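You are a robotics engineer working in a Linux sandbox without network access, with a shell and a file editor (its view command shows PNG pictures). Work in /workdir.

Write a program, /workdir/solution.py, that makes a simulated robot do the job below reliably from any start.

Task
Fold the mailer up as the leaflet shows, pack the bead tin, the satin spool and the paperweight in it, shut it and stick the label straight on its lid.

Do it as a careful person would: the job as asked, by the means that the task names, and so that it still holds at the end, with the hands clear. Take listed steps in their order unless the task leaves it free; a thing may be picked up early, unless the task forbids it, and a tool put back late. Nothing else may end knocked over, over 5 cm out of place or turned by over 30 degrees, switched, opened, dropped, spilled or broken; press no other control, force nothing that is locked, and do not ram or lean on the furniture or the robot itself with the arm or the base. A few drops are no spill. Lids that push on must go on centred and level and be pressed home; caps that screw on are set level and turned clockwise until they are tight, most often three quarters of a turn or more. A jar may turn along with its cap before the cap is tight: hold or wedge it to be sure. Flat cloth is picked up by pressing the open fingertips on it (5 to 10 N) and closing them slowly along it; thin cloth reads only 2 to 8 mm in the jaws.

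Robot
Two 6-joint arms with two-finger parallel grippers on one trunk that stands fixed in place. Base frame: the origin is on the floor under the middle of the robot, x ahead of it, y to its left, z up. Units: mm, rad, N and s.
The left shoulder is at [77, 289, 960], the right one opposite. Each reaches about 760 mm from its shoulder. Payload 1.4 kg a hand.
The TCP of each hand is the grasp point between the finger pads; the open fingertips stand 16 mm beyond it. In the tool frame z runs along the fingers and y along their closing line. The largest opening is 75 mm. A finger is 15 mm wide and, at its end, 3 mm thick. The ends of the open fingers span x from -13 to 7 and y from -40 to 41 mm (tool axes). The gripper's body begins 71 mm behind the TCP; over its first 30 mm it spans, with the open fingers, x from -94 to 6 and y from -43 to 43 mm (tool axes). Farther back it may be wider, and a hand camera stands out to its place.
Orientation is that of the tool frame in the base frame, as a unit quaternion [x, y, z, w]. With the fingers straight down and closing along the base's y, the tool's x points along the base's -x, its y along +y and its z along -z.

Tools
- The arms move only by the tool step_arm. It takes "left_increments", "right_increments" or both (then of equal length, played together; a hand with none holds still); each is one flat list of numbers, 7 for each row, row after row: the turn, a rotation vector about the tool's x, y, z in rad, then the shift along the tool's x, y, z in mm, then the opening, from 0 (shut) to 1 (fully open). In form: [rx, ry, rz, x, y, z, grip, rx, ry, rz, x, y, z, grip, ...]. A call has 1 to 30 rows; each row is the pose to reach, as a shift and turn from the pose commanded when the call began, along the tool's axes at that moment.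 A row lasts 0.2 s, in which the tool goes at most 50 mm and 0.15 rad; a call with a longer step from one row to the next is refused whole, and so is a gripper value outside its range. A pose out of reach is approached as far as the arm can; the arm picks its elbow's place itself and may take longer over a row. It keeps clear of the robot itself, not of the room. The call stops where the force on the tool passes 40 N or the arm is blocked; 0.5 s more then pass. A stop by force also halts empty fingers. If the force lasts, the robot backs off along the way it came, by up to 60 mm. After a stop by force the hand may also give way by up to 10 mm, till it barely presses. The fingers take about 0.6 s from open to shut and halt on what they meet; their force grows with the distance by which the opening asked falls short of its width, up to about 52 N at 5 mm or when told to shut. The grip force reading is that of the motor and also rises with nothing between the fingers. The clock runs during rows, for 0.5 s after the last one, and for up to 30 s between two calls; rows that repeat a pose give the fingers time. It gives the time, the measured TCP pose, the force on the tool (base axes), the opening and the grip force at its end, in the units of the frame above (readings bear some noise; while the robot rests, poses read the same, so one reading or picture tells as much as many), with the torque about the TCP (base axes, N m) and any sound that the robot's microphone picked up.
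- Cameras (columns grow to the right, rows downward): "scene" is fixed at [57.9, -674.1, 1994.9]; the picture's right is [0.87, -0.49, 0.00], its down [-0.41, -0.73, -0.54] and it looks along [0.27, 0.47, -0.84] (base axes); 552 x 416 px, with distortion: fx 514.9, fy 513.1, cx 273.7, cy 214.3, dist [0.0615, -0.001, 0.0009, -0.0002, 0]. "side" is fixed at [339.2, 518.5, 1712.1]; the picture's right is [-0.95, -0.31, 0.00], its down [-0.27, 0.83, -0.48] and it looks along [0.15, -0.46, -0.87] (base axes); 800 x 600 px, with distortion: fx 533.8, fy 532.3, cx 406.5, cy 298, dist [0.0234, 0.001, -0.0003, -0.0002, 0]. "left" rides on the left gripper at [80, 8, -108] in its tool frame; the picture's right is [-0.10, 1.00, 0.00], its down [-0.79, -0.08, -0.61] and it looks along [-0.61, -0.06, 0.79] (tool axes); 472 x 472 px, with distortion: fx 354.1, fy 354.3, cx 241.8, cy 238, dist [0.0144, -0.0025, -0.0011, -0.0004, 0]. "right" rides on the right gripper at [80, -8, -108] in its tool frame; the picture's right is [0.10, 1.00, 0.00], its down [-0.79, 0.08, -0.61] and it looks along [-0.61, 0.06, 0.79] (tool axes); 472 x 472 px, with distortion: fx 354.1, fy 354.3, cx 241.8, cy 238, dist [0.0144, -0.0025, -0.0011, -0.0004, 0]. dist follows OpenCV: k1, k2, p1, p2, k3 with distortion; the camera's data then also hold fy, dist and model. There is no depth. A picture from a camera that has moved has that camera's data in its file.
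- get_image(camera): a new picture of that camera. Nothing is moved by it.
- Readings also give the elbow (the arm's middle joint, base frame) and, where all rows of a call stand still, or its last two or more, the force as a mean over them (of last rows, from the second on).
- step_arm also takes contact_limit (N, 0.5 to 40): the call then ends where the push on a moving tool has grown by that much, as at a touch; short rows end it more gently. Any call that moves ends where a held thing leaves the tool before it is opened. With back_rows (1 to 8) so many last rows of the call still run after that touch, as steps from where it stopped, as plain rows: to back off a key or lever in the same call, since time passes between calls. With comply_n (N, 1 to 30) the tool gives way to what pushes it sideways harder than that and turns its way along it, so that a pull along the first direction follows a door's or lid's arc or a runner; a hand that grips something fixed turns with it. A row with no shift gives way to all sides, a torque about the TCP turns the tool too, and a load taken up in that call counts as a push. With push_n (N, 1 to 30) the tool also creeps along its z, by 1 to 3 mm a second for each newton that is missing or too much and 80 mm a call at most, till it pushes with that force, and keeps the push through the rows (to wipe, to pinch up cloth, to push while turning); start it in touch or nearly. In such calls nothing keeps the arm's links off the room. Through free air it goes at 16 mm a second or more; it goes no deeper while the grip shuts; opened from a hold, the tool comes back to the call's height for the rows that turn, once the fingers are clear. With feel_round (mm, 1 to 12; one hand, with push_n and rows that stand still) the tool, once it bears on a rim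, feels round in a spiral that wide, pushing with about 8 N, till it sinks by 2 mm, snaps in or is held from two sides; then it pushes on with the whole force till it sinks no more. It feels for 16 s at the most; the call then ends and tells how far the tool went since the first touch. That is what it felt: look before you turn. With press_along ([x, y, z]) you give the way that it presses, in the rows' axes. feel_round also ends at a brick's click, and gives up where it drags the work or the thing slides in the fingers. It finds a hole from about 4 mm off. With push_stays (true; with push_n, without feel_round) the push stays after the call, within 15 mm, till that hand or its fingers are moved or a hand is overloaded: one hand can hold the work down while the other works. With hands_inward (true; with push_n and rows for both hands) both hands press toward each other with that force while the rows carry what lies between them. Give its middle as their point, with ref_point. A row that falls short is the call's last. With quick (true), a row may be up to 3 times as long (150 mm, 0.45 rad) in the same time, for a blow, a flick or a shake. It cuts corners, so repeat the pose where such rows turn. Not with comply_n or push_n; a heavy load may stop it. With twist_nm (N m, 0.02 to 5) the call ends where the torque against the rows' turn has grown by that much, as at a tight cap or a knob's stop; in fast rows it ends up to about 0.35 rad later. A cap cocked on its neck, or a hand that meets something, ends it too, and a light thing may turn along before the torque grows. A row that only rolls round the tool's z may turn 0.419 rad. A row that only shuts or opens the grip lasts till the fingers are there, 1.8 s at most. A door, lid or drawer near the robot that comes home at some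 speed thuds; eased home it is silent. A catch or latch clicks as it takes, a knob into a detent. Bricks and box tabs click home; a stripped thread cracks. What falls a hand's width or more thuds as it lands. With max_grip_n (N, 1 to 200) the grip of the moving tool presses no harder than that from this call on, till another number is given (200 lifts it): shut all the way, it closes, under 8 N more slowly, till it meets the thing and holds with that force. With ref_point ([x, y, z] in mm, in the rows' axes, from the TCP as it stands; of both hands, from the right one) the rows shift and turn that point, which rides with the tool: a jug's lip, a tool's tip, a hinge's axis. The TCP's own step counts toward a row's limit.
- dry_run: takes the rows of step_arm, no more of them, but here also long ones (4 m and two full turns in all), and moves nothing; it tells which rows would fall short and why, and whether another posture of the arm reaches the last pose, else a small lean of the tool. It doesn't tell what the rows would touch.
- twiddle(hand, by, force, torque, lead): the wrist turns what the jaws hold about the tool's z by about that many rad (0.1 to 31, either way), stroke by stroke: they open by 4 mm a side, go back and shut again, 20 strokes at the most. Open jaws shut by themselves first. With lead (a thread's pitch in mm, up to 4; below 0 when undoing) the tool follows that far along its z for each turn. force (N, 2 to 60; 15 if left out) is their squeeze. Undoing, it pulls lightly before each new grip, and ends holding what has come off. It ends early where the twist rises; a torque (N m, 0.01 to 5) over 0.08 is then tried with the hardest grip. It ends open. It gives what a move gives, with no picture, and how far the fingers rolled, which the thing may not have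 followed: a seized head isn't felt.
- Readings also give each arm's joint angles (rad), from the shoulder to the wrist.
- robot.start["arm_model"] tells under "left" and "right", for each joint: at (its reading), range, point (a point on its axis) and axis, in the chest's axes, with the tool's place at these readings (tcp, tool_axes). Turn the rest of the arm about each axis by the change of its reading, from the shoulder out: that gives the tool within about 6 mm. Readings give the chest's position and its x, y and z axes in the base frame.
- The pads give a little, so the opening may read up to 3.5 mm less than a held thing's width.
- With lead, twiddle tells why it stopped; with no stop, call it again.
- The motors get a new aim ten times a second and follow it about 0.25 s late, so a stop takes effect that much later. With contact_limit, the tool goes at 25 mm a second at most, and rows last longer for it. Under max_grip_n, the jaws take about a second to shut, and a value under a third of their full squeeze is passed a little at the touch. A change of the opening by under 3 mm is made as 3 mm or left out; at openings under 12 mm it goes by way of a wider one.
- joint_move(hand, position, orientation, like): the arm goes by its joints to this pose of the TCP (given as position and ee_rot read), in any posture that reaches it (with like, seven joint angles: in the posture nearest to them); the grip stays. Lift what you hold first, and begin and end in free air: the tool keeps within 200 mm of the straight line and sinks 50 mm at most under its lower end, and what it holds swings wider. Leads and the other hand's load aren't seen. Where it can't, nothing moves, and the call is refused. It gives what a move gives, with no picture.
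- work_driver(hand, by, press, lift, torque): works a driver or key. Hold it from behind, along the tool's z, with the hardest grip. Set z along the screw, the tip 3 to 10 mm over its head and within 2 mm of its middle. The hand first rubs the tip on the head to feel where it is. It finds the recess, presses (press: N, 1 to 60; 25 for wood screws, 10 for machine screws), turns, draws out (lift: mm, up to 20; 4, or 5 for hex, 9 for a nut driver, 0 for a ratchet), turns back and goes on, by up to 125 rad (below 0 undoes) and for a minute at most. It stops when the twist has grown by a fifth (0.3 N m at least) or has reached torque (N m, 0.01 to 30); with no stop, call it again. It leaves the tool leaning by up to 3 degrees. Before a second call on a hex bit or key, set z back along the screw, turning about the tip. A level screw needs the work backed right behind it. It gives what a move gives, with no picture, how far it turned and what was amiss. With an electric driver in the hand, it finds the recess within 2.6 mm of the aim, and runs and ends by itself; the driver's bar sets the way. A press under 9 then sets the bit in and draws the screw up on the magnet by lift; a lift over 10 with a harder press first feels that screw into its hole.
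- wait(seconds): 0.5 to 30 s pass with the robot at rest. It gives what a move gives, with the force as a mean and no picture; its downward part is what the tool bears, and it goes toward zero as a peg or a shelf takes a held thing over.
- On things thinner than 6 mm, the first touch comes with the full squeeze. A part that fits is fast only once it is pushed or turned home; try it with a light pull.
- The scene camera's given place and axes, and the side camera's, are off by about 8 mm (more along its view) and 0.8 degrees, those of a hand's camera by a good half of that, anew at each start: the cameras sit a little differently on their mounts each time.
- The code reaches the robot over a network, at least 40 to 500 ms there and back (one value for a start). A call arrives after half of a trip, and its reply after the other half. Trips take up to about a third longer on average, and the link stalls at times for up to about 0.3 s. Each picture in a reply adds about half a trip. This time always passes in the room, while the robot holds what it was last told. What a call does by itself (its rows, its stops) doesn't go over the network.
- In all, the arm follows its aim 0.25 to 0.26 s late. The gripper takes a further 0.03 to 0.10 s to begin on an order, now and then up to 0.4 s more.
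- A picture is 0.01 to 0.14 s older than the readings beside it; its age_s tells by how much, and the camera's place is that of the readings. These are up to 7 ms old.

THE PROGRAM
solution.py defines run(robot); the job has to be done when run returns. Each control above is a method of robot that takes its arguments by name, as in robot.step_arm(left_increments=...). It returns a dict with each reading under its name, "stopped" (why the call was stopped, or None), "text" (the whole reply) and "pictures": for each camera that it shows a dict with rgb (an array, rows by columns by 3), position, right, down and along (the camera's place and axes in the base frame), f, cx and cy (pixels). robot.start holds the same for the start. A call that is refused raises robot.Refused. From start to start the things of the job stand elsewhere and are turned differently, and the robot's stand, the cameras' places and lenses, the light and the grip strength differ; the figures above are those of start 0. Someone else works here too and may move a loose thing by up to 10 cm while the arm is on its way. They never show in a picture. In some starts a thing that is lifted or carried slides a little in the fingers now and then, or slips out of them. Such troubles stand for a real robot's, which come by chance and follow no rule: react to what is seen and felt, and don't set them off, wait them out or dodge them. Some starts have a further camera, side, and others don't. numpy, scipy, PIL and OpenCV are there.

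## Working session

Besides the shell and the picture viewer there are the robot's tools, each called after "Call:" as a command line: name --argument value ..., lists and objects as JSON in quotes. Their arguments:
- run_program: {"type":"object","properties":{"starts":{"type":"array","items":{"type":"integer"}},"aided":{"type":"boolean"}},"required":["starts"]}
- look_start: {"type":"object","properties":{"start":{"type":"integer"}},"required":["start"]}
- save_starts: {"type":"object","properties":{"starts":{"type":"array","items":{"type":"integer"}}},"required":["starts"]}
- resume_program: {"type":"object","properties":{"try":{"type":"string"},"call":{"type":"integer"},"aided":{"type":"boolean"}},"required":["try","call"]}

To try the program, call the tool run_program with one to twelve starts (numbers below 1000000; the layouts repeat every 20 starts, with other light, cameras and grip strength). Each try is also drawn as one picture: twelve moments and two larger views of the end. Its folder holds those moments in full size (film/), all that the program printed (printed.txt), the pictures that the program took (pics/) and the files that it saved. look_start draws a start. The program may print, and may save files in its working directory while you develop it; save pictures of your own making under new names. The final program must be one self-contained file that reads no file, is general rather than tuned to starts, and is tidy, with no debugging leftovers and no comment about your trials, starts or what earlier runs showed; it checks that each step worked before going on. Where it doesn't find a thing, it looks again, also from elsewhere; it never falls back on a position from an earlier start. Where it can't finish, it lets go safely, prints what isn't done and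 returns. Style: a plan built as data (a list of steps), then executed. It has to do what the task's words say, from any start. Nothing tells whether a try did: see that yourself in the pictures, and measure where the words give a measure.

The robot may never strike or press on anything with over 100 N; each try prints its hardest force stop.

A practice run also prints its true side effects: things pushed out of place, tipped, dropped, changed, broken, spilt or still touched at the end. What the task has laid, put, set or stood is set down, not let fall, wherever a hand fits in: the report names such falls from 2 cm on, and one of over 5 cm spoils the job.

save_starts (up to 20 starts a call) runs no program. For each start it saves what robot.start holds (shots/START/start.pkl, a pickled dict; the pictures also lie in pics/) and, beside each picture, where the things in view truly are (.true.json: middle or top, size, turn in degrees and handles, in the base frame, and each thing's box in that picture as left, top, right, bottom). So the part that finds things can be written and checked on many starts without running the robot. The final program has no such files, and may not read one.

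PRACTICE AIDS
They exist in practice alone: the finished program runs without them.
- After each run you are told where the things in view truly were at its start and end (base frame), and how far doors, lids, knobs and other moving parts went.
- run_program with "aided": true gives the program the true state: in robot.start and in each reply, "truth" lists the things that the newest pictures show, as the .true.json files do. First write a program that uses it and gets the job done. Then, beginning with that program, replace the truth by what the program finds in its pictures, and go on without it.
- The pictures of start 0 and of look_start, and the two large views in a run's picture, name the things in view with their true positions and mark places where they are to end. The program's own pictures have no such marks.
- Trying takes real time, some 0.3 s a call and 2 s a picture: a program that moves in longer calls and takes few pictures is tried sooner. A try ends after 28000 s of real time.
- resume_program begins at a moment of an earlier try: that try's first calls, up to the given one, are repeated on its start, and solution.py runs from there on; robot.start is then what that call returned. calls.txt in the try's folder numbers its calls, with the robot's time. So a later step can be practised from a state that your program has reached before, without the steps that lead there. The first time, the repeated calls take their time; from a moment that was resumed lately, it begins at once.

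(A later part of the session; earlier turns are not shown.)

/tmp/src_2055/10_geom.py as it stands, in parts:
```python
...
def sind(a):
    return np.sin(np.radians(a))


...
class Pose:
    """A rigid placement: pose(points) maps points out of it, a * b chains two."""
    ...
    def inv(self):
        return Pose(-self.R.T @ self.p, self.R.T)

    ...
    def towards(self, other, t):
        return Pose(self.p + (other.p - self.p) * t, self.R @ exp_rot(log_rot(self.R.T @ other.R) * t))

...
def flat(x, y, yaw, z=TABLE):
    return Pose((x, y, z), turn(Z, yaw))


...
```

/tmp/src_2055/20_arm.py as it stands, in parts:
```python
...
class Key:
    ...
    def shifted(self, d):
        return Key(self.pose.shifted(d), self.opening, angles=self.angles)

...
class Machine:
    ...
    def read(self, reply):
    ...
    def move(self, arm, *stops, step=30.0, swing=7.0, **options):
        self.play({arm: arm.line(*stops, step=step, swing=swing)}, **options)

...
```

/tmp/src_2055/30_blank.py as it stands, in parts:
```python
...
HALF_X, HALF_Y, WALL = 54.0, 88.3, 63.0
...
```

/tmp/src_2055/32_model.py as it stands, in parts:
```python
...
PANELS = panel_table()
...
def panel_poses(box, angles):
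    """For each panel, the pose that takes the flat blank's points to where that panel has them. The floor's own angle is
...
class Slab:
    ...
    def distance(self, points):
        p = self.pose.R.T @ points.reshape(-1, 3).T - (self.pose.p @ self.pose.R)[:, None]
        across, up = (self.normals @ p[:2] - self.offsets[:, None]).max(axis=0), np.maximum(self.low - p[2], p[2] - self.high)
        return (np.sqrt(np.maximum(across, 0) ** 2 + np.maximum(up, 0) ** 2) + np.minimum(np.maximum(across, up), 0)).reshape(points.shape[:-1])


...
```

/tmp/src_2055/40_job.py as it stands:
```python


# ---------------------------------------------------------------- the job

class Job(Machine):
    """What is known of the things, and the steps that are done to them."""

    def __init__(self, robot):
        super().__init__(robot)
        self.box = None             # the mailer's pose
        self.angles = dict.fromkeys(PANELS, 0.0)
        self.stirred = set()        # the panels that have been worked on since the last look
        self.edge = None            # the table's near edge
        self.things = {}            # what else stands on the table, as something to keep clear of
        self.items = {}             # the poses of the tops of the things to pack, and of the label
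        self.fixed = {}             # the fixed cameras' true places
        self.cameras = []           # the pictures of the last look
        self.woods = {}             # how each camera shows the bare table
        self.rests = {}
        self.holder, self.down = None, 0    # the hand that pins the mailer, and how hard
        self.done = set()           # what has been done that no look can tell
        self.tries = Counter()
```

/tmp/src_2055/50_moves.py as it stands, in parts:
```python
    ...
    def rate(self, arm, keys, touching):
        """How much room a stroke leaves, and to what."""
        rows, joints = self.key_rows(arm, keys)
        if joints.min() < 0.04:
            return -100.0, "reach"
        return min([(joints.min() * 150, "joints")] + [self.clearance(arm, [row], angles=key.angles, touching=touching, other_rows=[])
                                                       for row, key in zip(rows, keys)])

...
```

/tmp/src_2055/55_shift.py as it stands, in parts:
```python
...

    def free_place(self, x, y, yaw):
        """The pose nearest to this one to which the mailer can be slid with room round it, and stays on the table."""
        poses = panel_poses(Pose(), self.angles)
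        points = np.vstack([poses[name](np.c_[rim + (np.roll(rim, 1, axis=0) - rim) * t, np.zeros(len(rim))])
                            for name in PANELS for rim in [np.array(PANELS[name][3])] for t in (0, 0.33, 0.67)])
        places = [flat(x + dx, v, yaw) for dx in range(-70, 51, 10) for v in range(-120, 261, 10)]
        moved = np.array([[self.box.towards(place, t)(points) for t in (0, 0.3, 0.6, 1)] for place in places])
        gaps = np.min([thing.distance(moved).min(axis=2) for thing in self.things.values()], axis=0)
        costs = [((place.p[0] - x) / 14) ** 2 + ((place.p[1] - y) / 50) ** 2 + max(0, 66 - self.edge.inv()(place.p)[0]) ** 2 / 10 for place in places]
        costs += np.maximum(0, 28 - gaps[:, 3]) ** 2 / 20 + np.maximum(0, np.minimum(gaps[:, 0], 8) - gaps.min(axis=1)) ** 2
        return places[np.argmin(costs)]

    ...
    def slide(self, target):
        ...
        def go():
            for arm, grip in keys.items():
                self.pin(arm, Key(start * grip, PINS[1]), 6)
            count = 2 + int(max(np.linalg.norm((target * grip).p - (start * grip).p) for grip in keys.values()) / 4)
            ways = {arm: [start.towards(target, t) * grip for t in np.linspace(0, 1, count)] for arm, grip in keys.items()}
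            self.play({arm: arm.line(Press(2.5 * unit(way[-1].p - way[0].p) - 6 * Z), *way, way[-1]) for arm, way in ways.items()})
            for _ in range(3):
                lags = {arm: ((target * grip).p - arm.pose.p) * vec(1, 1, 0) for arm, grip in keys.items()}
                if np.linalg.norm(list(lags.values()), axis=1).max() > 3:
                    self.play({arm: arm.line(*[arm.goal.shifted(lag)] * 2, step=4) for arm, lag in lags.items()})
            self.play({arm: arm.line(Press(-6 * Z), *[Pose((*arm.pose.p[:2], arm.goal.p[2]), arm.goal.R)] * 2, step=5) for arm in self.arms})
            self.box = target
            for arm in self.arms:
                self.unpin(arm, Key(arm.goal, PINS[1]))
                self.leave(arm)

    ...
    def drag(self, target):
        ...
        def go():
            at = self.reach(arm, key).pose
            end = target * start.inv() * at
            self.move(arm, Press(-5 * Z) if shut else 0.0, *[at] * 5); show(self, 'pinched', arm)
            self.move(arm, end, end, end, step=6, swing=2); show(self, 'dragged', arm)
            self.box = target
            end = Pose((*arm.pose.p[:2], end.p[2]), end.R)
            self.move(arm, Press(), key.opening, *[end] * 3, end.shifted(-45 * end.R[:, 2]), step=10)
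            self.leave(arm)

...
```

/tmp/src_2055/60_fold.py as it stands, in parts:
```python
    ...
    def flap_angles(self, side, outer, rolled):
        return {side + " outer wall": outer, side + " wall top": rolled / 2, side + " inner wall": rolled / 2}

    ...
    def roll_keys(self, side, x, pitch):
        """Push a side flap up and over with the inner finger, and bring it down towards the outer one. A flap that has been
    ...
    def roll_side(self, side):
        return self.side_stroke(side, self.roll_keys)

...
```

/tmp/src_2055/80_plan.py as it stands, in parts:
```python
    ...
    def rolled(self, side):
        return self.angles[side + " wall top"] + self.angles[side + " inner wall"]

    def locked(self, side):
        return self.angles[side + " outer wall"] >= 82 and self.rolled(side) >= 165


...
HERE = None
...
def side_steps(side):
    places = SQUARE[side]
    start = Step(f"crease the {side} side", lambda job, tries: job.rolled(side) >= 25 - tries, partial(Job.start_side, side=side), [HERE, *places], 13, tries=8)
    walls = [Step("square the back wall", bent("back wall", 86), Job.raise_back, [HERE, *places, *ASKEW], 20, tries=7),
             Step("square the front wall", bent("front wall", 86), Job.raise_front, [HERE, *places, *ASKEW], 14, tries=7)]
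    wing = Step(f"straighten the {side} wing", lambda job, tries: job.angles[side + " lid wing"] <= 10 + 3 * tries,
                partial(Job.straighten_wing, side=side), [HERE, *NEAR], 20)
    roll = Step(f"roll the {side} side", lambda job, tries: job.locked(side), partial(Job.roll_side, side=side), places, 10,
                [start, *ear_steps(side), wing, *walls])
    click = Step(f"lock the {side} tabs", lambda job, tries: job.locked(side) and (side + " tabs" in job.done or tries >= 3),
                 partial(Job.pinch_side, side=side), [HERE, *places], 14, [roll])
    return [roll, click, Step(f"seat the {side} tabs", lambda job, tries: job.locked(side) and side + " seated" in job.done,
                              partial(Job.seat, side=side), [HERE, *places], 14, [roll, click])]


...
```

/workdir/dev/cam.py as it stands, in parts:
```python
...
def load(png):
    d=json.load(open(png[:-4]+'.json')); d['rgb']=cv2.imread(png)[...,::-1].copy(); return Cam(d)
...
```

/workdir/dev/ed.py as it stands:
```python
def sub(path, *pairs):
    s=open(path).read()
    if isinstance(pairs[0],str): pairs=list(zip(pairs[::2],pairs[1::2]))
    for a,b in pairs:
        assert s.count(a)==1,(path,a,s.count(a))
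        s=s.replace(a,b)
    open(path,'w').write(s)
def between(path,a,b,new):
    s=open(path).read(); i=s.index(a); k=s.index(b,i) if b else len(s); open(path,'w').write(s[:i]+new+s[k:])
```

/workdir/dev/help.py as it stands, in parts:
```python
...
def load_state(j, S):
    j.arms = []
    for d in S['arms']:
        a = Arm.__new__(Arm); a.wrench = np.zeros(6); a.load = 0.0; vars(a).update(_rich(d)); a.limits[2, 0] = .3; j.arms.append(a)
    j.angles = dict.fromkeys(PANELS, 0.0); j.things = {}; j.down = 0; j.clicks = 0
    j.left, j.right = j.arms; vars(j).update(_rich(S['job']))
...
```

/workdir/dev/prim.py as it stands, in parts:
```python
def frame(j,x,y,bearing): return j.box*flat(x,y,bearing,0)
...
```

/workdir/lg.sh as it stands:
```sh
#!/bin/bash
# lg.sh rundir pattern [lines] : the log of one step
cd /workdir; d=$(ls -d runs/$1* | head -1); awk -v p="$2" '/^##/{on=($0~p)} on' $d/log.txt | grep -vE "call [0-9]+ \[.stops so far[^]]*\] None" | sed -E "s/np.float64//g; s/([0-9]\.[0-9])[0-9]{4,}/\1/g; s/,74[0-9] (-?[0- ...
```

View /workdir/runs/106_start101/film.png

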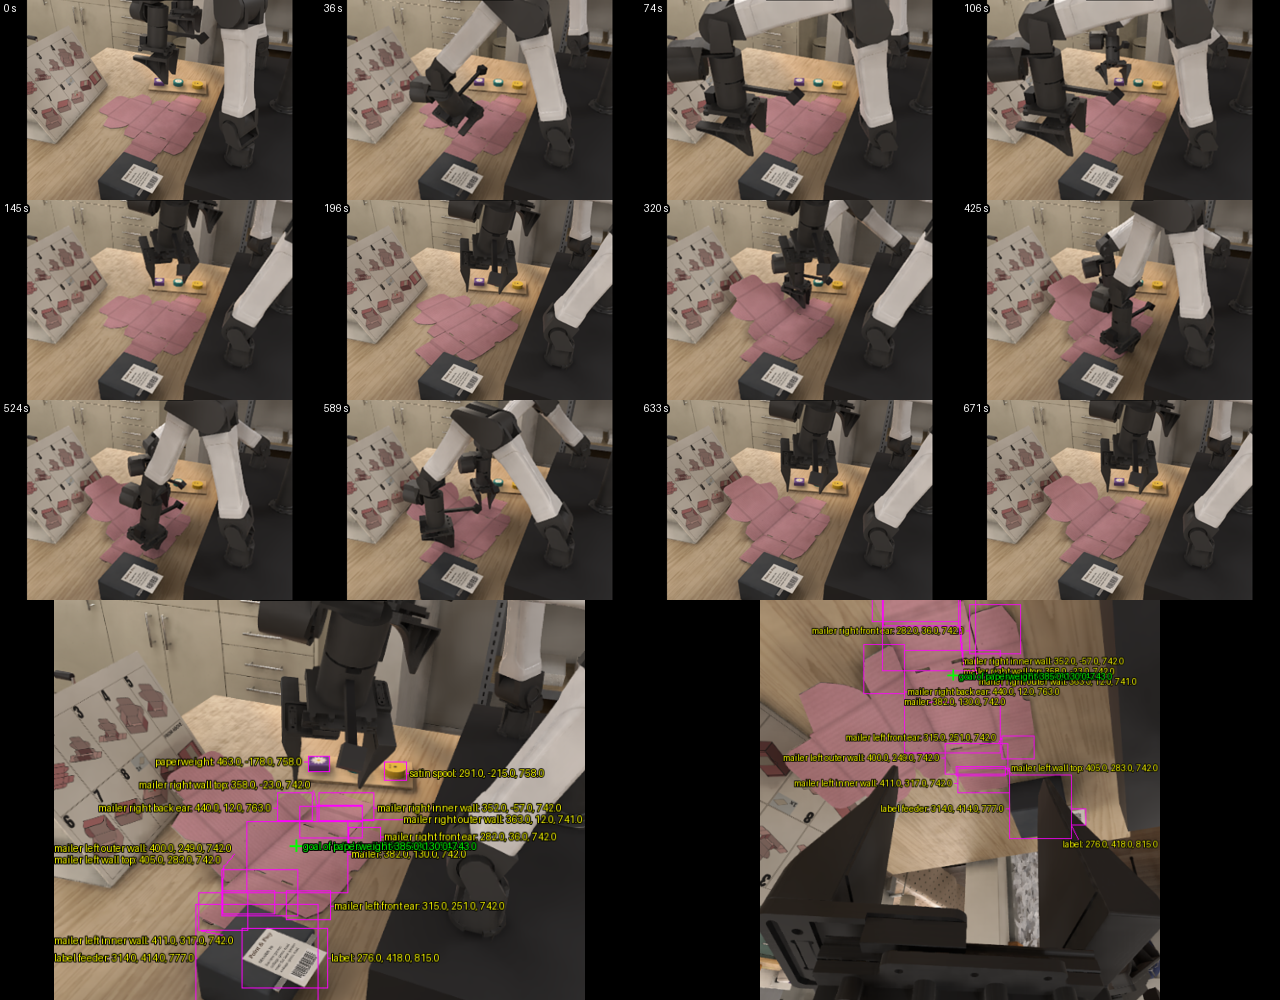

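```bash
cd /workdir && export OMP_NUM_THREADS=1 OPENBLAS_NUM_THREADS=1 && head -4 /tmp/tk.py > /tmp/hd.py && cat /tmp/hd.py > /tmp/a.py && cat >> /tmp/a.py <<'E'
for ck,tg in ((3,(300,120,25)),(4,(300,120,25)),(5,(330,130,25)),(8,(330,130,25))):
    j=Job.__new__(Job); load_state(j,pickle.load(open(f'/workdir/runs/106_start101/ck_{ck}.pkl','rb')))
    poses = panel_poses(Pose(), j.angles)
    points = np.vstack([poses[name](np.c_[rim + (np.roll(rim, 1, axis=0) - rim) * t, np.zeros(len(rim))]) for name in PANELS for rim in [np.array(PANELS[name][3])] for t in np.arange(0,1,.1)])
    T=flat(*tg); print(ck,j.box.p,j.box.yaw)
    for n,th in j.things.items():
        g=[round(th.distance(j.box.towards(T,t)(points)).min()) for t in np.linspace(0,1,11)]
        if min(g)<40: print('  ',n,g)
print({k:(v if not isinstance(v,Pose) else (v.p,v.yaw)) for k,v in vars(j.things['feeder']).items()})
print(j.edge.p, j.edge.yaw)
E
python3 /tmp/a.py; grep -n "feeder" src/*.py | cut -c1-220; grep -n "def towards" -A8 src/10_geom.py; sed -n 8,16p runs/106_start101/log.txt | cut -c1-200
```

```text
3 [357.6 144.4 740. ] -23.362043447144064
   board [36, 29, 22, 18, 15, 13, 13, 15, 12, 9, 7]
   feeder [23, 6, -9, -4, 2, 2, 3, 6, 11, 17, 25]
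4 [361.5 142.9 740. ] -12.624714745183605
   board [22, 18, 15, 14, 13, 13, 15, 14, 11, 8, 7]
   feeder [-3, -8, -3, 0, 1, 0, 3, 7, 12, 18, 25]
5 [361.3 141.8 740. ] -11.941321687533282
   board [20, 17, 15, 14, 14, 15, 17, 16, 13, 11, 11]
   feeder [-6, -8, -4, -3, -2, -4, -4, -1, 2, 7, 13]
8 [373.5 143.3 740. ] -8.739424786061063
   board [17, 15, 14, 14, 14, 15, 17, 15, 13, 11, 11]
   feeder [-6, -9, -5, -4, -3, -4, -5, -1, 2, 7, 13]
{'normals': array([[ 1., -0.],
       [-0., -1.],
       [-1., -0.],
       [-0.,  1.]]), 'pose': (array([305.4, 426. , 740. ]), np.float64(-5.386567064047803)), 'offsets': array([64., 66., 64., 66.]), 'low': -50, 'high': 76.0}
[180. 102. 740.] 0.0
src/34_find.py:14:         "feeder": lambda red, blue, light: np.minimum(-light - 0.7, blue) / 0.2,
src/45_look.py:111:        self.find_feeder(cameras)
src/45_look.py:153:    def find_feeder(self, cameras):
src/45_look.py:154:        """Look for the label wherever the pictures show something like its feeder, within the left hand's reach."""
src/45_look.py:161:            score, feeder = spot(cameras, "feeder", TABLE + FEEDER / 2, closed(square), range(-45, 45, 10), 20, untried)
src/45_look.py:162:            LOG('  feeder', round(score, 2), feeder.p)
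src/45_look.py:163:            self.things["feeder"] = block(flat(*feeder.p[:2], feeder.yaw), 80, 80, FEEDER + 1)
src/45_look.py:164:            tried.append(feeder.p)
src/45_look.py:166:                return self.see_label(flat(feeder.p[0] - 25, feeder.p[1], 0, TABLE + FEEDER), ROUND_ABOUT[:2])
src/45_look.py:167:        raise Failed("the label's feeder is not to be seen")
src/45_look.py:174:                self.things["feeder"] = block(self.items["label"] * Pose((39, 0, -FEEDER)), 64, 66, FEEDER + 1)
src/78_label.py:13:        return self.best_key(options, ["feeder"])[::2]
src/78_label.py:16:        """Pinch the label's free end and lift it off its feeder. Tells where the fingertips hold it."""
88:    def towards(self, other, t):
89-        return Pose(self.p + (other.p - self.p) * t, self.R @ exp_rot(log_rot(self.R.T @ other.R) * t))
90-
91-    @property
92-    def yaw(self):
93-        return np.degrees(np.arctan2(self.R[1, 0], self.R[0, 0]))
94-
95-
96-def flat(x, y, yaw, z=TABLE):
  off aim right [  2.4   6.   -9.6 -42.4   3.2  -3.7]
right 10 0.78 [ 0.1  1.3 -1.   1.  -0.3  0.4  1.2 -1.   0.1  2.8 -0.9 -2.8  1.2 -0.6  0.4  0.7  0.4  0.6 -0.1  0.7  1.3 -1.5]
  item satin spool 0.55 ('err', array([-5. , 20.7]), np.float64(-15.0))
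  item bead tin 0.27 ('err', array([ 3.2, 19. ]), np.float64(-15.0))
  item paperweight 0.43 ('err', array([-8.3, 16.7]), np.float64(-21.0))
  feeder 0.31 [324.  422.  777.5]
  best_key 0.6 left [-102.8  319.9  201.2] [-0.9  0.3 -0.2  0.3  1.   0.   0.2 -0.1 -1. ]
  solid label 0.9 [266.5 429.7 815. ] -5.4 ('err', array([ 2.3, -0.5]), np.float64(-0.4))
 survey edge [180. 102. 740.] 0 foot [656. 142. 740.] 8 board [ 372. -166.  740.] -168
```

```bash
cd /workdir && grep -n "def bracing" -A22 src/*.py | cut -d: -f2- | cut -d- -f3- | cut -c1-200;  X='^ (lag)' ./lg.sh 106_start113 'crease the left side 4' 30 | tail -n 18;  ./lg.sh 106_start113 'roll the left' 30 | tail -n 22
```

```text
172:    def bracing(self, pose, down, key):
        """What a pinning hand presses with, so as to take most of what the other hand pushes with."""
        push = key.press.force * vec(1, 1, 0)
        share = np.clip(1 - 0.35 * down / (np.linalg.norm(push) + 1e-6), 0.4, 1)
        return Press(-down * Z - share * push, torque=-share * np.cross(key.pose(key.press.at) - pose.p, push) * Z)
 option [400. 0.] 12 15.8
 pin right [-54.8 -15.2 42.5] 22 [0. -1. -0.3] [0. 0.3 -1. ] twist 0.0 (13, 'tuck')
 stroke ['left inner wall'] ((0.2), 2) ((0.2), 'lid') [(0, 'lid', 2), (-3, 'lid', 0), (-6, 'lid', 1)]
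 option [405. 0.] 18 15.8
 pin right [-54.8 -32.2 42.5] 22 [0. -1. -0.3] [0. 0.3 -1. ] twist 0.0 (22, 'other arm')
 stroke ['left inner wall'] ((0.2), 2) ((0.2), 'lid') [(0, 'lid', 2), (-3, 'lid', 0), (-6, 'lid', 1)]
 option [360. 100.] -20 15.8
 pin right [-54.8 -32.2 42.5] 22 [0. -1. -0.3] [0. 0.3 -1. ] twist 0.0 (24, 'other arm')
 stroke ['left inner wall'] ((0.2), 2) ((0.2), 'lid') [(0, 'lid', 2), (-3, 'lid', 0), (-6, 'lid', 1)]
 option [365.2 47.5] -23 15.8
668 pin r at[-54. -30.4 42.6] err[0.8 1.7 0.1] felt[-0. -0.3 -7.9] op2.4 | M379,48 -23 Low=28.6 Lbe=84.3
670 tipped r at[-54.3 -31.9 41.8] err[0.5 0.2 -0.7] felt[-0. -0.2 0.4] op2.4 | M379,48 -23 
671 beside l at[-11.2 194.8 71.4] err[0.8 -0.1 2. ] felt[0.3 0.1 -1.1] op23.7 | M379,48 -23 
672 under l at[-14. 188. 63.8] err[-1.3 2. 0.7] felt[0.3 -2.1 -1.9] op24.0 | M379,49 -23 Low=29.8 Lwt=8.0
673 caught l at[-14. 187.9 63.8] err[-1.2 2. 0.7] felt[0.3 -2.1 -2. ] op23.7 | M379,49 -23 
674 [84] l at[-4.1 122.3 90.9] err[7.9 10.2 4. ] felt[-1.1 -2.1 -3.2] op23.4 | M380,48 -24 Low=60.0 Lwt=12.6 Liw=5.5 Lbe=86.3
675 [84] l at[-5.6 112.6 92.4] err[11.9 7.7 8.2] felt[-1.1 -2.1 -5.7] op23.4 | M380,48 -24 Low=64.6
676 [84] l at[-5.9 112.3 90.8] err[16.1 7.8 10.5] felt[-1.7 -2. -6.2] op23.4 | M379,48 -24 
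## roll the left side 0 call 687
 pin right [-55. -29.5 43.6] 22 [0. -0.9 -0.5] [0. 0.5 -0.9] twist 0.0 (25, 'other arm')
 stroke ['left inner wall', 'left wall top', 'left outer wall', 'left front ear', 'left back ear'] ((15.9), 1) ((16.9), 'front wall') [(17, 'front wall', 1), (19, 'front wall', 8), (14, 'tuc
 option [380. 60.] -20 0.1
691 pin r at[-52.6 -26.7 45.2] err[2.4 2.8 1.6] felt[-0.1 0. -8.4] op2.7 | M380,48 -24 Low=33.3 Lbe=84.3
693 [23, 12] l at[-12.6 200.3 53.4] err[-1.2 1.6 2.1] felt[0.5 -0.3 -0.6] op14.4 | M380,48 -24 
697 [61, 28] l at[-16.6 126.9 91.6] err[0.1 -2. 0.2] felt[-0.1 -0.9 -0.6] op45.0 | M380,48 -24 Low=77.4 Lwt=11.3 Liw=4.5 Lbe=88.2
701 [91, 42] l at[-20.4 64.7 66. ] err[-5.5 -3.9 -2.8] felt[-0.1 -0.6 -1.2] op66.6 | M380,48 -24 Low=90.4 Lwt=73.0 Liw=10.5 Lbe=90.0
705 [91, 74] l at[-16.4 74. 31.9] err[-2.9 1.8 1.7] felt[1.8 -2.6 -4.4] op30.6 | M380,48 -24 Lwt=99.2 Liw=49.3
707 [91, 86] l at[-16.6 80.1 31.2] err[-1. -1.5 5.2] felt[2.8 -1.9 -5.8] op15.0 | M380,48 -24 Lwt=73.6 Liw=96.9
708 pinch l at[-16.5 83.3 30.9] err[-0.9 1.7 4.8] felt[2.7 -0.4 -5.3] op8.7 | M381,48 -24 Lfe=89.5 Lwt=76.9 Liw=103.4
 eased 6.9
 call 710 ['heard: click, click'] None
710 rock l at[-17.3 84.9 31.2] err[-0.9 1.5 0.4] felt[0.3 -0.3 -0.4] op9.3 | M380,48,742 -24 t1 Lwt=80.0 Liw=100.4
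713 off | M381,48,742 -24 t1 Liw=99.2
 state fw=89 bw=89 Lfe=90 Lbe=90 Low=90 Lwt=90 Liw=90 Rfe=90 Rbe=90 Row=90 Rwt=90 Riw=90
```

```bash
cd /workdir && export OMP_NUM_THREADS=1 OPENBLAS_NUM_THREADS=1 && python3 - <<'E'
exec(open('dev/ed.py').read())
sub('src/55_shift.py', '''    def free_place(self, x, y, yaw):
        """The pose nearest to this one to which the mailer can be slid with room round it, and stays on the table."""
        poses = panel_poses(Pose(), self.angles)
        points = np.vstack([poses[name](np.c_[rim + (np.roll(rim, 1, axis=0) - rim) * t, np.zeros(len(rim))])
                            for name in PANELS for rim in [np.array(PANELS[name][3])] for t in (0, 0.33, 0.67)])
''', '''    def rim_points(self, count):
        """So many points along each edge of each panel, in the mailer's frame."""
        poses = panel_poses(Pose(), self.angles)
        return np.vstack([poses[name](np.c_[rim + (np.roll(rim, 1, axis=0) - rim) * i / count, np.zeros(len(rim))])
                          for name in PANELS for rim in [np.array(PANELS[name][3])] for i in range(count)])

    def route(self, target):
        """Poses by which the mailer gets to a place, keeping to the middle of the gaps between the other things."""
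        points, offs = self.rim_points(12), np.array(list(product(range(-8, 25, 4), range(-24, 25, 4), [0])))
        route, off = [self.box], np.zeros(3)
        for t in np.linspace(0, 1, 11)[1:-1]:
            pose = self.box.towards(target, t)
            gaps = np.array([thing.distance(pose(points) + offs[:, None]).min(axis=1) for thing in self.things.values()])
            costs = (np.maximum(0, 14 - gaps) ** 2).sum(axis=0) + (offs ** 2).sum(axis=1) / 30 + ((offs - off) ** 2).sum(axis=1) / 30
            off = offs[costs.argmin()]
            route.append(pose.shifted(off))
        return route + [target]

    def free_place(self, x, y, yaw):
        """The pose nearest to this one to which the mailer can be slid with room round it, and stays on the table."""
        points = self.rim_points(3)
''',
'''            count = 2 + int(max(np.linalg.norm((target * grip).p - (start * grip).p) for grip in keys.values()) / 4)
            ways = {arm: [start.towards(target, t) * grip for t in np.linspace(0, 1, count)] for arm, grip in keys.items()}
''', '''            route, poses = self.route(target), [start]
            for a, b in zip(route, route[1:]):
                count = 1 + int(max(np.linalg.norm((b * grip).p - (a * grip).p) for grip in keys.values()) / 4.5)
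                poses += [a.towards(b, (i + 1) / count) for i in range(count)]
            ways = {arm: [pose * grip for pose in poses] for arm, grip in keys.items()}
''',
'''            end = target * start.inv() * at
''', '''            *way, end = [pose * start.inv() * at for pose in self.route(target)[1:]]
''',
'self.move(arm, end, end, end, step=6, swing=2)', 'self.move(arm, *way, end, end, end, step=6.5, swing=2.2)')
sub('src/80_plan.py', '''    def locked(self, side):''', '''    def lifted(self, side):
        """How high a side flap's far edge stands over the table."""
        outer = self.angles[side + " outer wall"]
        return WALL * sind(outer) + 68 * sind(min(90, outer + self.rolled(side)))

    def locked(self, side):''',
'''lambda job, tries: job.rolled(side) >= 25 - tries, partial(Job.start_side, side=side), [HERE, *places], 13, tries=8)''',
'''lambda job, tries: job.lifted(side) >= 24 - tries, partial(Job.start_side, side=side),
                 [HERE, *places], 13, tries=8)''')
E
grep -n "^WALL\|WALL *[,=]" src/30_blank.py | head -3; grep -n "    def line" -A24 src/20_arm.py | cut -c1-190
cat /tmp/hd.py > /tmp/a.py && cat >> /tmp/a.py <<'E'
import time
for ck,tg in ((3,(300,120,25)),(4,(300,120,25)),(5,(330,130,25)),(8,(330,130,25))):
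    j=Job.__new__(Job); load_state(j,pickle.load(open(f'/workdir/runs/106_start101/ck_{ck}.pkl','rb')))
    points=j.rim_points(12); T=flat(*tg); t0=time.time(); R=j.route(T); print(ck,round(time.time()-t0,2),[tuple((r.p-j.box.towards(T,t).p)[:2].round().astype(int).tolist()) for r,t in zip(R,np.linspace(0,1,11))])
    for n,th in j.things.items():
        g=[round(th.distance(r(points)).min()) for r in R]
        if min(g)<40: print('  ',n,g)
E
python3 /tmp/a.py; for s in 100 102 103 109 112 113 115 116 117 118 119; do awk '/^##/{on=($0~"crease .* side 0")} on && /  state/{l=$0} /^##/{if(l!="")print l; l=""}' runs/106_start$s/log.txt | grep -oE " [LR](ow|wt|iw)=-?[0-9]+" | grep -v "=90" | tr -d '\n'; echo " <- $s"; done
```

```text
7:HALF_X, HALF_Y, WALL = 54.0, 88.3, 63.0
168:    def line(self, *stops, step=30.0, swing=7.0):
169-        """Rows along straight lines. A stop is a pose, or else an opening in mm or a Press for the poses after it."""
170-        poses, grips, wrenches, last, grip, wrench, press = [], [], [], self.goal, self.grip, self.wrench, None
171-        for stop in stops:
172-            if isinstance(stop, Press):
173-                press = stop
174-            elif not isinstance(stop, Pose):
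175-                grip = min(1.0, stop / OPENING)
176-            else:
177-                after = wrench if press is None else press.wrench(stop)
178-                angle = np.degrees(np.linalg.norm(log_rot(last.R.T @ stop.R)))
179-                n = int(np.ceil(max(np.linalg.norm(stop.p - last.p) / step, angle / swing, np.abs(after - wrench)[:3].max() / 4, 1e-3)))
180-                poses += [last.towards(stop, (i + 1) / n) for i in range(n)]
181-                grips += [grip] * n
182-                wrenches += list(np.linspace(wrench, after, n + 1)[1:])
183-                last, wrench = stop, after
184-        q, room = self.posture(poses)
185-        for i in np.nonzero(room < 0.04)[0]:
186-            q[i] = self.nearest(poses[i], q[i - 1] if i else self.aim)
187-        return list(zip(q, grips, wrenches))
188-
189-    def sweep(self, pose, opening=None):
190-        """Rows that turn the joints evenly to a pose."""
191-        (q,), (room,) = self.posture([pose])
192-        return self.sweep_joints(q if room > 0.04 else self.nearest(pose, q), opening=opening)
3 0.34 [(0, 0), (8, -4), (24, -4), (-8, -12), (-8, -8), (-8, -8), (-8, -4), (-8, -4), (-8, 0), (-4, 4), (0, 0)]
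   board [36, 23, 14, 8, 8, 7, 11, 13, 14, 14, 7]
   feeder [23, 14, 8, 9, 10, 10, 7, 11, 12, 14, 25]
4 0.32 [(0, 0), (-8, -12), (-8, -8), (-8, -8), (-8, -8), (-8, -8), (-8, -8), (-8, -4), (-8, 0), (-4, 4), (0, 0)]
   board [22, 8, 9, 8, 7, 7, 9, 11, 12, 13, 7]
   feeder [-3, 4, 6, 7, 7, 9, 12, 12, 13, 15, 25]
5 0.33 [(0, 0), (-8, -12), (-8, -12), (-8, -8), (-8, -8), (-8, -12), (-8, -12), (-8, -8), (-8, -4), (-8, -4), (0, 0)]
   board [20, 7, 5, 8, 8, 5, 7, 10, 11, 9, 11]
   feeder [-6, 4, 8, 5, 4, 7, 9, 8, 7, 12, 13]
8 0.28 [(0, 0), (-8, -12), (-8, -12), (-4, -8), (-8, -12), (-8, -12), (-8, -12), (-8, -8), (-8, -4), (-8, -4), (0, 0)]
   board [17, 5, 4, 7, 4, 5, 7, 9, 10, 9, 11]
   feeder [-6, 4, 6, 4, 7, 6, 8, 7, 7, 12, 13]
 Rwt=14 Riw=14 Lwt=14 Liw=14 <- 100
 Rwt=11 Riw=10 Low=12 <- 102
 Rwt=13 Riw=13 Lwt=31 Liw=-10 <- 103
 Rwt=37 Riw=-5 Low=11 Lwt=4 Liw=4 <- 109
 Rwt=38 Riw=-4 Low=15 <- 112
 Rwt=35 Riw=-7 Low=14 <- 113
 Rwt=36 Riw=-5 Lwt=14 Liw=14 <- 115
 Rwt=37 Riw=-5 Lwt=19 Liw=19 <- 116
 Rwt=37 Riw=-5 Lwt=34 Liw=-8 <- 117
 Rwt=14 Riw=13 Lwt=19 Liw=19 <- 118
 Rwt=37 Riw=-5 Lwt=15 Liw=14 <- 119
```

```bash
cd /workdir && export OMP_NUM_THREADS=1 OPENBLAS_NUM_THREADS=1 && python3 - <<'E'
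exec(open('dev/ed.py').read())
between('src/55_shift.py', '    def route(self, target):', '    def free_place', '''    def route(self, target):
        """Poses by which the mailer gets to a place, keeping to the middle of the gaps between the other things."""
        points, offs = self.rim_points(12), np.array(list(product(range(-12, 21, 4), range(-24, 25, 4), [0])))
        sizes, jumps = (offs ** 2).sum(axis=1), cdist(offs, offs) ** 2 / 3
        totals, routes = 100.0 * sizes, [[self.box]] * len(offs)
        for t in np.linspace(0, 1, 13)[1:-1]:
            pose, both = self.box.towards(target, t), totals + jumps
            gaps = np.array([thing.distance(pose(points) + offs[:, None]).min(axis=1) for thing in self.things.values()])
            totals = both.min(axis=1) + (np.maximum(0, 14 - gaps) ** 2).sum(axis=0) + sizes / 30
            routes = [routes[i] + [pose.shifted(off)] for i, off in zip(both.argmin(axis=1), offs)]
        return routes[np.argmin(totals + sizes / 3)] + [target]

''')
E
sed -n '/def route/,/def free_place/p' src/55_shift.py | tail -n 4; sed -i 's/np.linspace(0,1,11)/np.linspace(0,1,13)/' /tmp/a.py; python3 /tmp/a.py
cat /tmp/hd.py > /tmp/b.py && cat >> /tmp/b.py <<'E'
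import re
for s in (102,109,112):
    L=open(f'/workdir/runs/106_start{s}/log.txt').read().split('## crease the left side 1')[0]
    ck=re.findall(r'look (\d+) call (\d+)',L)[-1]
    j=Job.__new__(Job); load_state(j,pickle.load(open(f'/workdir/runs/106_start{s}/ck_{ck[0]}.pkl','rb')))
    print(s,ck,[round(j.angles['left '+n],1) for n in('outer wall','wall top','inner wall')],'lifted',round(j.lifted('left')),j.box.p[:2],round(j.box.yaw),end=' ')
    c,_=j.roll_side('left'); print('here',round(c,1),end=' ')
    j.box=j.free_place(380,60,-20); c,_=j.roll_side('left'); print('there',round(c,1))
    if s==102: print([ (round(k.angles['left outer wall']),round(2*k.angles['left wall top']),(j.box.inv()*k.pose).p[1:].round().tolist(),round(k.opening)) for k in j.roll_keys('left',-18,26)[2:20]])
E
python3 /tmp/b.py
```

```text
            routes = [routes[i] + [pose.shifted(off)] for i, off in zip(both.argmin(axis=1), offs)]
        return routes[np.argmin(totals + sizes / 3)] + [target]

    def free_place(self, x, y, yaw):
3 0.4 [(0, 0), (0, -8), (-8, -16), (-12, -12), (-12, -8), (-12, -8), (-12, -8), (-12, -8), (-12, -4), (-12, -4), (-8, 0), (-4, 4), (0, 0)]
   board [36, 22, 10, 11, 11, 9, 8, 8, 13, 13, 13, 13, 7]
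   feeder [23, 12, 7, 7, 8, 10, 10, 11, 10, 13, 14, 15, 25]
4 0.39 [(0, 0), (-8, -12), (-12, -12), (-12, -8), (-12, -8), (-12, -8), (-12, -8), (-12, -8), (-12, -4), (-8, 0), (-8, 0), (-4, 4), (0, 0)]
   board [22, 8, 7, 9, 8, 8, 8, 9, 14, 14, 11, 13, 7]
   feeder [-3, 3, 8, 7, 8, 7, 9, 12, 11, 11, 15, 16, 25]
5 0.36 [(0, 0), (-8, -12), (-12, -12), (-12, -8), (-12, -8), (-12, -12), (-12, -12), (-12, -12), (-12, -12), (-12, -8), (-12, -4), (-8, -4), (0, 0)]
   board [20, 8, 7, 9, 9, 5, 6, 7, 8, 9, 11, 9, 11]
   feeder [-6, 4, 7, 5, 5, 8, 7, 9, 11, 10, 9, 13, 13]
8 0.35 [(0, 0), (-8, -12), (-12, -12), (-12, -12), (-12, -12), (-12, -12), (-12, -12), (-12, -12), (-12, -8), (-12, -8), (-12, -4), (-8, -4), (0, 0)]
   board [17, 5, 5, 4, 4, 5, 6, 8, 10, 8, 11, 9, 11]
   feeder [-6, 3, 6, 6, 7, 6, 6, 8, 6, 9, 9, 13, 13]
102 ('29', '660') [np.float64(11.9), np.float64(0.0), np.float64(2.5)] lifted 30 [375.6  62.2] -20 here 0.5 there 0.5
[(12, -7, [214.0, -4.0], 14), (12, 3, [216.0, -0.0], 14), (12, 13, [214.0, 16.0], 14), (14, 25, [207.0, 36.0], 14), (22, 25, [199.0, 51.0], 14), (29, 25, [189.0, 63.0], 14), (37, 25, [177.0, 74.0], 14), (45, 25, [163.0, 83.0], 14), (52, 25, [151.0, 91.0], 19), (60, 25, [140.0, 96.0], 24), (68, 25, [129.0, 100.0], 29), (76, 25, [117.0, 102.0], 34), (83, 25, [105.0, 103.0], 39), (91, 25, [88.0, 103.0], 32), (91, 36, [84.0, 98.0], 41), (91, 44, [81.0, 94.0], 46), (91, 52, [79.0, 89.0], 51), (91, 60, [76.0, 85.0], 57)]
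109 ('23', '564') [np.float64(11.4), np.float64(3.6), np.float64(3.6)] lifted 34 [374.3  79.6] -20 here 0.9 there 0.9
112 ('25', '594') [np.float64(15.3), np.float64(0.0), np.float64(0.0)] lifted 34 [377.   62.1] -20 here 16.9 there 16.9
```

```bash
cd /workdir && export OMP_NUM_THREADS=1 OPENBLAS_NUM_THREADS=1 && cat /tmp/hd.py > /tmp/b.py && cat >> /tmp/b.py <<'E'
j=Job.__new__(Job); load_state(j,pickle.load(open(f'/workdir/runs/106_start112/ck_25.pkl','rb')))
T=[f"left {name}" for name in ("inner wall", "wall top", "outer wall", "front ear", "back ear")]
print({k:round(v) for k,v in j.angles.items()})
for low,b in ((15.3,0),(15.3,4),(15.3,8),(12,0),(0,25),(20,8)):
    j.angles.update(j.flap_angles('left',low,b))
    print(low,b,[(round(r[0]),r[1]) for x in (-18,-26,-10) for p in (20,32) for r in [j.rate(j.left,j.roll_keys('left',x,p),T)]], round(j.roll_side('left')[0],1))
    if low in(0,) : print([ (round(k.angles['left outer wall']),round(2*k.angles['left wall top']),(j.box.inv()*k.pose).p[1:].round().tolist(),round(k.opening)) for k in j.roll_keys('left',-18,26)[2:7]])
E
python3 /tmp/b.py
```

```text
{'floor': 0, 'front wall': 88, 'back wall': 88, 'lid': 0, 'tuck': 0, 'left front ear': 86, 'left back ear': 85, 'left outer wall': 15, 'left wall top': 0, 'left inner wall': 0, 'left lid wing': 0, 'right front ear': 90, 'right back ear': 90, 'right outer wall': 90, 'right wall top': 90, 'right inner wall': 90, 'right lid wing': 0}
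15.3 0 [(-4, 'tuck'), (-3, 'feeder'), (-1, 'feeder'), (-3, 'feeder'), (-11, 'tuck'), (-3, 'feeder')] 16.9
15.3 4 [(-4, 'tuck'), (-3, 'feeder'), (-1, 'feeder'), (-3, 'feeder'), (-11, 'tuck'), (-3, 'feeder')] 16.9
15.3 8 [(-4, 'tuck'), (2, 'feeder'), (3, 'tuck'), (2, 'feeder'), (-11, 'tuck'), (2, 'feeder')] 12.5
12 0 [(-4, 'tuck'), (-1, 'feeder'), (1, 'feeder'), (-1, 'feeder'), (-11, 'tuck'), (-1, 'feeder')] 15.4
0 25 [(-4, 'tuck'), (3, 'feeder'), (3, 'feeder'), (3, 'feeder'), (-11, 'tuck'), (3, 'feeder')] 12.8
[(0, 15, [217.0, -4.0], 14), (0, 25, [215.0, 3.0], 14), (0, 35, [211.0, 16.0], 14), (2, 47, [201.0, 31.0], 14), (9, 47, [194.0, 43.0], 14)]
20 8 [(-4, 'tuck'), (11, 'feeder'), (3, 'tuck'), (6, 'front wall'), (-11, 'tuck'), (11, 'feeder')] 2.2
```

```bash
cd /workdir && export OMP_NUM_THREADS=1 OPENBLAS_NUM_THREADS=1 && cat dev/final.py | head -70; python3 dev/final.py /tmp/final.py; wc /tmp/final.py; awk 'length>150{print FNR": "$0}' /tmp/final.py
```

```text
# builds the clean solution from src/
import re,glob,ast,builtins,sys
s=''.join(open(f).read() for f in sorted(glob.glob('/workdir/src/[0-9]*.py')))
s=s.replace('''        for arm in self.arms:
            if np.abs(arm.q - arm.aim).max() > 0.012: LOG('  off aim', arm.name, (arm.q - arm.aim) * 1000)
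''','')
out=[]
for l in s.split('\n'):
    t=l.strip()
    if t.startswith(('LOG(','P = self.box.inv() * keys[best]')) or re.match(r'if .*: LOG\(',t): continue
    l=re.split(r'; (?:show|zoom|LOG|items_in_box)\(|; \(i // 2 % PARTS',l)[0]
    out.append(l)
s='\n'.join(out)
for a,b in eval(open('/workdir/dev/final_subs.py').read()):
    assert s.count(a)==1,(a,s.count(a))
    s=s.replace(a,b)
assert not re.search(r'\b(LOG|show|zoom|PARTS|solid_error|items_in_box)\b *[\(%]',s)
open(sys.argv[1] if len(sys.argv)>1 else '/workdir/solution.py','w').write(s)
tree=ast.parse(s)
names=[n for n in ast.walk(tree) if isinstance(n,ast.Name)]
top={n.id for n in names if isinstance(n.ctx,ast.Store)}|{n.name for n in ast.walk(tree) if isinstance(n,(ast.FunctionDef,ast.ClassDef))}|{a.arg for a in ast.walk(tree) if isinstance(a,ast.arg)}
imports={(a.asname or a.name) for n in ast.walk(tree) if isinstance(n,(ast.Import,ast.ImportFrom)) for a in n.names}
top|=imports|{h.name for h in ast.walk(tree) if isinstance(h,ast.ExceptHandler)}
print('undefined',{n.id for n in names if n.id not in top and not hasattr(builtins,n.id)})
used={n.id for n in names if isinstance(n.ctx,ast.Load)}|{n.attr for n in ast.walk(tree) if isinstance(n,ast.Attribute) and isinstance(n.ctx,ast.Load)}
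print('unused',[n for n in imports|{n.name for n in ast.walk(tree) if isinstance(n,(ast.FunctionDef,ast.ClassDef))}|{t.id for n in tree.body if isinstance(n,ast.Assign) for t in ast.walk(n) if isinstance(t,ast.Name) and isinstance(t.ctx,ast.Store)}|{n.attr for n in ast.walk(tree) if isinstance(n,ast.Attribute) and isinstance(n.ctx,ast.Store)} if n not in used and not n.startswith('__')])
for f in ast.walk(tree):
    if isinstance(f,ast.FunctionDef):
        N=[n for n in ast.walk(f) if isinstance(n,ast.Name)]
        u={n.id for n in N if isinstance(n.ctx,ast.Store)}|{a.arg for a in f.args.args}
        u-={n.id for n in N if isinstance(n.ctx,ast.Load)}|{'_','self'}
        if u: print('unused in',f.name,u)
print(len(s.split('\n')),'lines; longest',max(map(len,s.split('\n'))), sum(len(l)>150 for l in s.split('\n')),'over 150')
undefined set()
unused ['_', 'run']
unused in arm_balls {'axes'}
unused in find_blank {'score'}
unused in find_feeder {'score'}
unused in bends {'load'}
2287 lines; longest 231 21 over 150
  2286  17183 132843 /tmp/final.py
700:     links = [tip - R @ vec(0, 0, 5 if arm.load else 100), wrist, joints[:, 4], joints[:, 4] + 0.8 * (joints[:, 4] - wrist), (wrist + joints[:, 3]) / 2]
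796:         fit = least_squares(lambda v: np.r_[((camera.project((pose * flat(*v[:3], 0))(points)) - pixels) * normals).sum(axis=1)[heights > 0.2] - v[3], v / 10],
1059:         return (self.edge.inv()(grid)[..., 0] > 10) & (self.things["leaflet"].distance(grid) > 10) & (grid[..., 0] < self.things["leaflet"].pose.p[0] + 40)
1132:                 self.items["label"] = find_solid(self.overlook(self.left, near.p + offset), "label", LABEL, 0, near.shifted(offset), range(-60, 61, 5))
1337:         work_rows, touching = self.key_rows(self.other(arm), work)[0], self.lying(work) + [spots, arm.name + " lid wing"][:named * (1 + (spots == "lid"))]
1338:         rooms = [self.room(arm, rows, key.angles, touching, [] if i else work_rows[::2], slack=0) for i, key in enumerate(work[1::5] + [key for key in work if key.peak])]
1470:             on_lid = [Key(start * Pose((0, 0, WALL + 6 * abs(R[2, 0])), R), PINS[0]) for yaw in range(-90, 91, 30) for R in (hand(yaw), hand(yaw) @ turn(Y, -15))]
1582:         cost, path = self.best_turns(arm, [keys_at(self.box.R @ HANDS, *state) for state in zip(marks, loads)], touching, grip[1], other_rows, 15 if "ear" in name else 32)
1669:         self.angles.update({name: a if at_peak else max(self.angles[name], rest_after(a) + min(8, dwell / 2)) for name, a in keys[top - 1].angles.items()})
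1682:         return [(a, np.clip((a - start) / max(10, peak_for(start) - start), 0, 1)) for a in up] + [(a, max(0, (a - rest) / (peak - rest))) for a in back]
1754:             strokes = [partial(self.handle_keys, tilt=tilt, spins=spins, peak=100) for tilt in (48, 58) for spins in product((20, 0), (45, 60, 75, 30))]
1763:         return ({"front": 97, "back": 93}[end], 0) if max(self.angles[f"{side} {end} ear"] for side in SIDES) > 45 else ({"front": 152, "back": 170}[end], 13)
1845:             states = [(low, bent - 10, 0), (low, bent, 0), (low, bent + 10, 0.5)] + [(a, bent + 22, 1) for a in np.linspace(low + 2, 91, 3 + int((91 - low) / 9))]
1846:             states, reaches = states + [(91, b, 1) for b in np.arange(172, bent + 26, -8)[::-1]], ((40, 70, 140, 185, 215, 270), (207, 198, 198, 207, 207, 192))
1883:                            [f"{side} {name}" for name in ("inner wall", "wall top", "outer wall", "front ear", "back ear")], "front wall", 8, at_peak=self.nibble)
1965:         free = [p for p in places if p[0] > 260 and all(self.things[other].distance(p) > 40 for other in ITEMS if other != name and other in self.things)]
2006:         return self.push(places, wing, 171, "front wall", ((24, 1), (24, -1), (0, 0)), lambda a, load: {"lid": self.angles["lid"] + load * np.interp(a, (20, 100, 150), (6, 0, -2))}, dwell=1 if self.angles[wing] < 60 else 8, down=6)
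2021:         states += [(68, 105, 25, 4), (68, 105, 14, 11), (68, 105, 5, 20), (70, 104, 0, 28), (74, 102, 0, 28), (78, 100, 0, 28), (84, 95, 0, 28), (90, 90, 0, 28), (92, 90, 0, 28)]
2078:         rows, joints = self.key_rows(arm, [Key(lid * grip.shifted(d), 0) for d in ((-40, 0, 12), (0, 0, 0), (12, 0, 45), (12, 0, 85)) for grip in grips])
2081:         options = [(arm, Key(self.items["label"] * grip, 56), -12 * grip.R[2, 2] + 8 * abs(grip.R[1, 2]) + 2 * max(0, 8 - room)) for grip, room in zip(grips, later)]
2206: EARS = {"right back": [HERE, (390, 160, -10), (400, 120, 0), (375, 100, -18)], "left back": [HERE, (385, 20, 8), (400, 40, 20), (385, 20, -5), (400, 100, 28)],
```

```bash
cd /workdir && grep -n "axes" src/32_model.py src/20_arm.py src/40_job.py src/50_moves.py | head -8 | cut -c1-200; grep -n "score, " src/34_find.py src/45_look.py | cut -c1-220; grep -n "def find_blank" -A16 src/*.py | cut -d- -f3- | cut -c1-200; sed -n '1,22p' /tmp/final.py; grep -n "^def arm_balls" -A12 /tmp/final.py | cut -c1-170; grep -nE "trial|start [0-9]|earlier|debug|TODO|XXX|truth" /tmp/final.py
```

```text
src/32_model.py:110:    tip, R, joints, axes = arm.true_chain(q)
src/32_model.py:112:        tip, R, joints, axes = arm.chain(q + arm.give(q, np.array([row[2] for row in rows])))
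src/32_model.py:119:    centres = np.concatenate([tip[:, None] + local @ R.swapaxes(1, 2), np.stack(links, axis=1)], axis=1)
src/20_arm.py:20:    """A force that the hand is to exert at a point given from the fingertips, in the hand's axes."""
src/20_arm.py:56:        chest = Pose(start["chest position"], np.array(start["chest axes"]).T)
src/20_arm.py:62:        self.axes = unit(np.array(model["axis"])[self.joints] @ chest.R.T)
src/20_arm.py:63:        self.cross = np.array([np.cross(np.eye(3), a) for a in self.axes])
src/20_arm.py:64:        self.tool = chest * Pose(model["tcp"], Rotation.from_matrix(np.array(model["tool_axes"]).T).as_matrix())
src/45_look.py:50:            score, self.box = spot(cameras, "mailer", TABLE, np.array(half + [(x, -y) for x, y in half[::-1]]), range(-60, 61, 2), 20,
src/45_look.py:54:                LOG(' blank', name, round(score, 2), round(share, 2), self.box.p, round(self.box.yaw))
src/45_look.py:115:        score, pose = spot(cameras, name, TABLE + 22, closed(26 * np.array(ROUND)), [0], 14,
src/45_look.py:117:        LOG('  item', name, round(score, 2), solid_error(name, pose))
src/45_look.py:161:            score, feeder = spot(cameras, "feeder", TABLE + FEEDER / 2, closed(square), range(-45, 45, 10), 20, untried)
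src/45_look.py:162:            LOG('  feeder', round(score, 2), feeder.p)
src/45_look.py:43:    def find_blank(self):
        """Take the hands aside, and find the flat blank and, by it, the fixed cameras."""
        names, self.fixed = [name for name in self.robot.start["pictures"] if name not in ("left", "right")], {}
        for wide in (430, 520, 330):
            self.play({arm: self.aside(arm, wide) for arm in self.arms})
            cameras = [self.view(name) for name in names]
            half = [point for cut in CUTS for point in cut]
            score, self.box = spot(cameras, "mailer", TABLE, np.array(half + [(x, -y) for x, y in half[::-1]]), range(-60, 61, 2), 20,
                                   lambda grid: grid[..., 0] > 150)
            for name, camera in zip(names, cameras):
                share, placed, _ = place_camera(camera, self.box, [np.zeros(6)], (14, 8, 5, 3), (0.015, 8))
                LOG(' blank', name, round(score, 2), round(share, 2), self.box.p, round(self.box.yaw))
                if share > 0.4:
                    self.fixed[name] = placed.pose
            if self.fixed:
                return cameras
        raise Failed("the mailer is not to be seen")
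"""Fold the mailer, pack it, shut it and label it.

Units are mm, degrees (for card and hand angles) and rad (for joints). The flat blank serves as the target by which
both arms and all cameras are calibrated; from then on poses are those of the true fingertips.
"""
import copy
import re
from collections import Counter, namedtuple
from contextlib import suppress
from functools import cache, partial
from itertools import product

import cv2
import numpy as np
from scipy.ndimage import map_coordinates
from scipy.optimize import least_squares
from scipy.spatial.distance import cdist
from scipy.spatial.transform import Rotation

TABLE = 740.0                       # height of the table's top
X, Y, Z = np.eye(3)

690:def arm_balls(arm, rows, sent=False):
691-    """Centres (row, ball, 3) and radii of the balls that fill a hand and its arm: as they are, or as commanded."""
692-    q = np.array([row[0] for row in rows])
693-    tip, R, joints, axes = arm.true_chain(q)
694-    if sent:
695-        tip, R, joints, axes = arm.chain(q + arm.give(q, np.array([row[2] for row in rows])))
696-        tip = tip + R @ TIP
697-    balls, openings = hand_balls(arm.side), OPENING * np.array([row[1] for row in rows])
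698-    local = balls[:, :3] + openings[:, None, None] * balls[:, 4:] * Y
699-    wrist = tip - R @ vec(44, 0, 182)
700-    links = [tip - R @ vec(0, 0, 5 if arm.load else 100), wrist, joints[:, 4], joints[:, 4] + 0.8 * (joints[:, 4] - wrist), (wrist + joints[:, 3]) / 2]
701-    links += [joints[:, a] + t * (joints[:, a - 1] - joints[:, a]) for a in (3, 2) for t in (0, 0.2, 0.4, 0.6, 0.8)]
702-    centres = np.concatenate([tip[:, None] + local @ R.swapaxes(1, 2), np.stack(links, axis=1)], axis=1)
```

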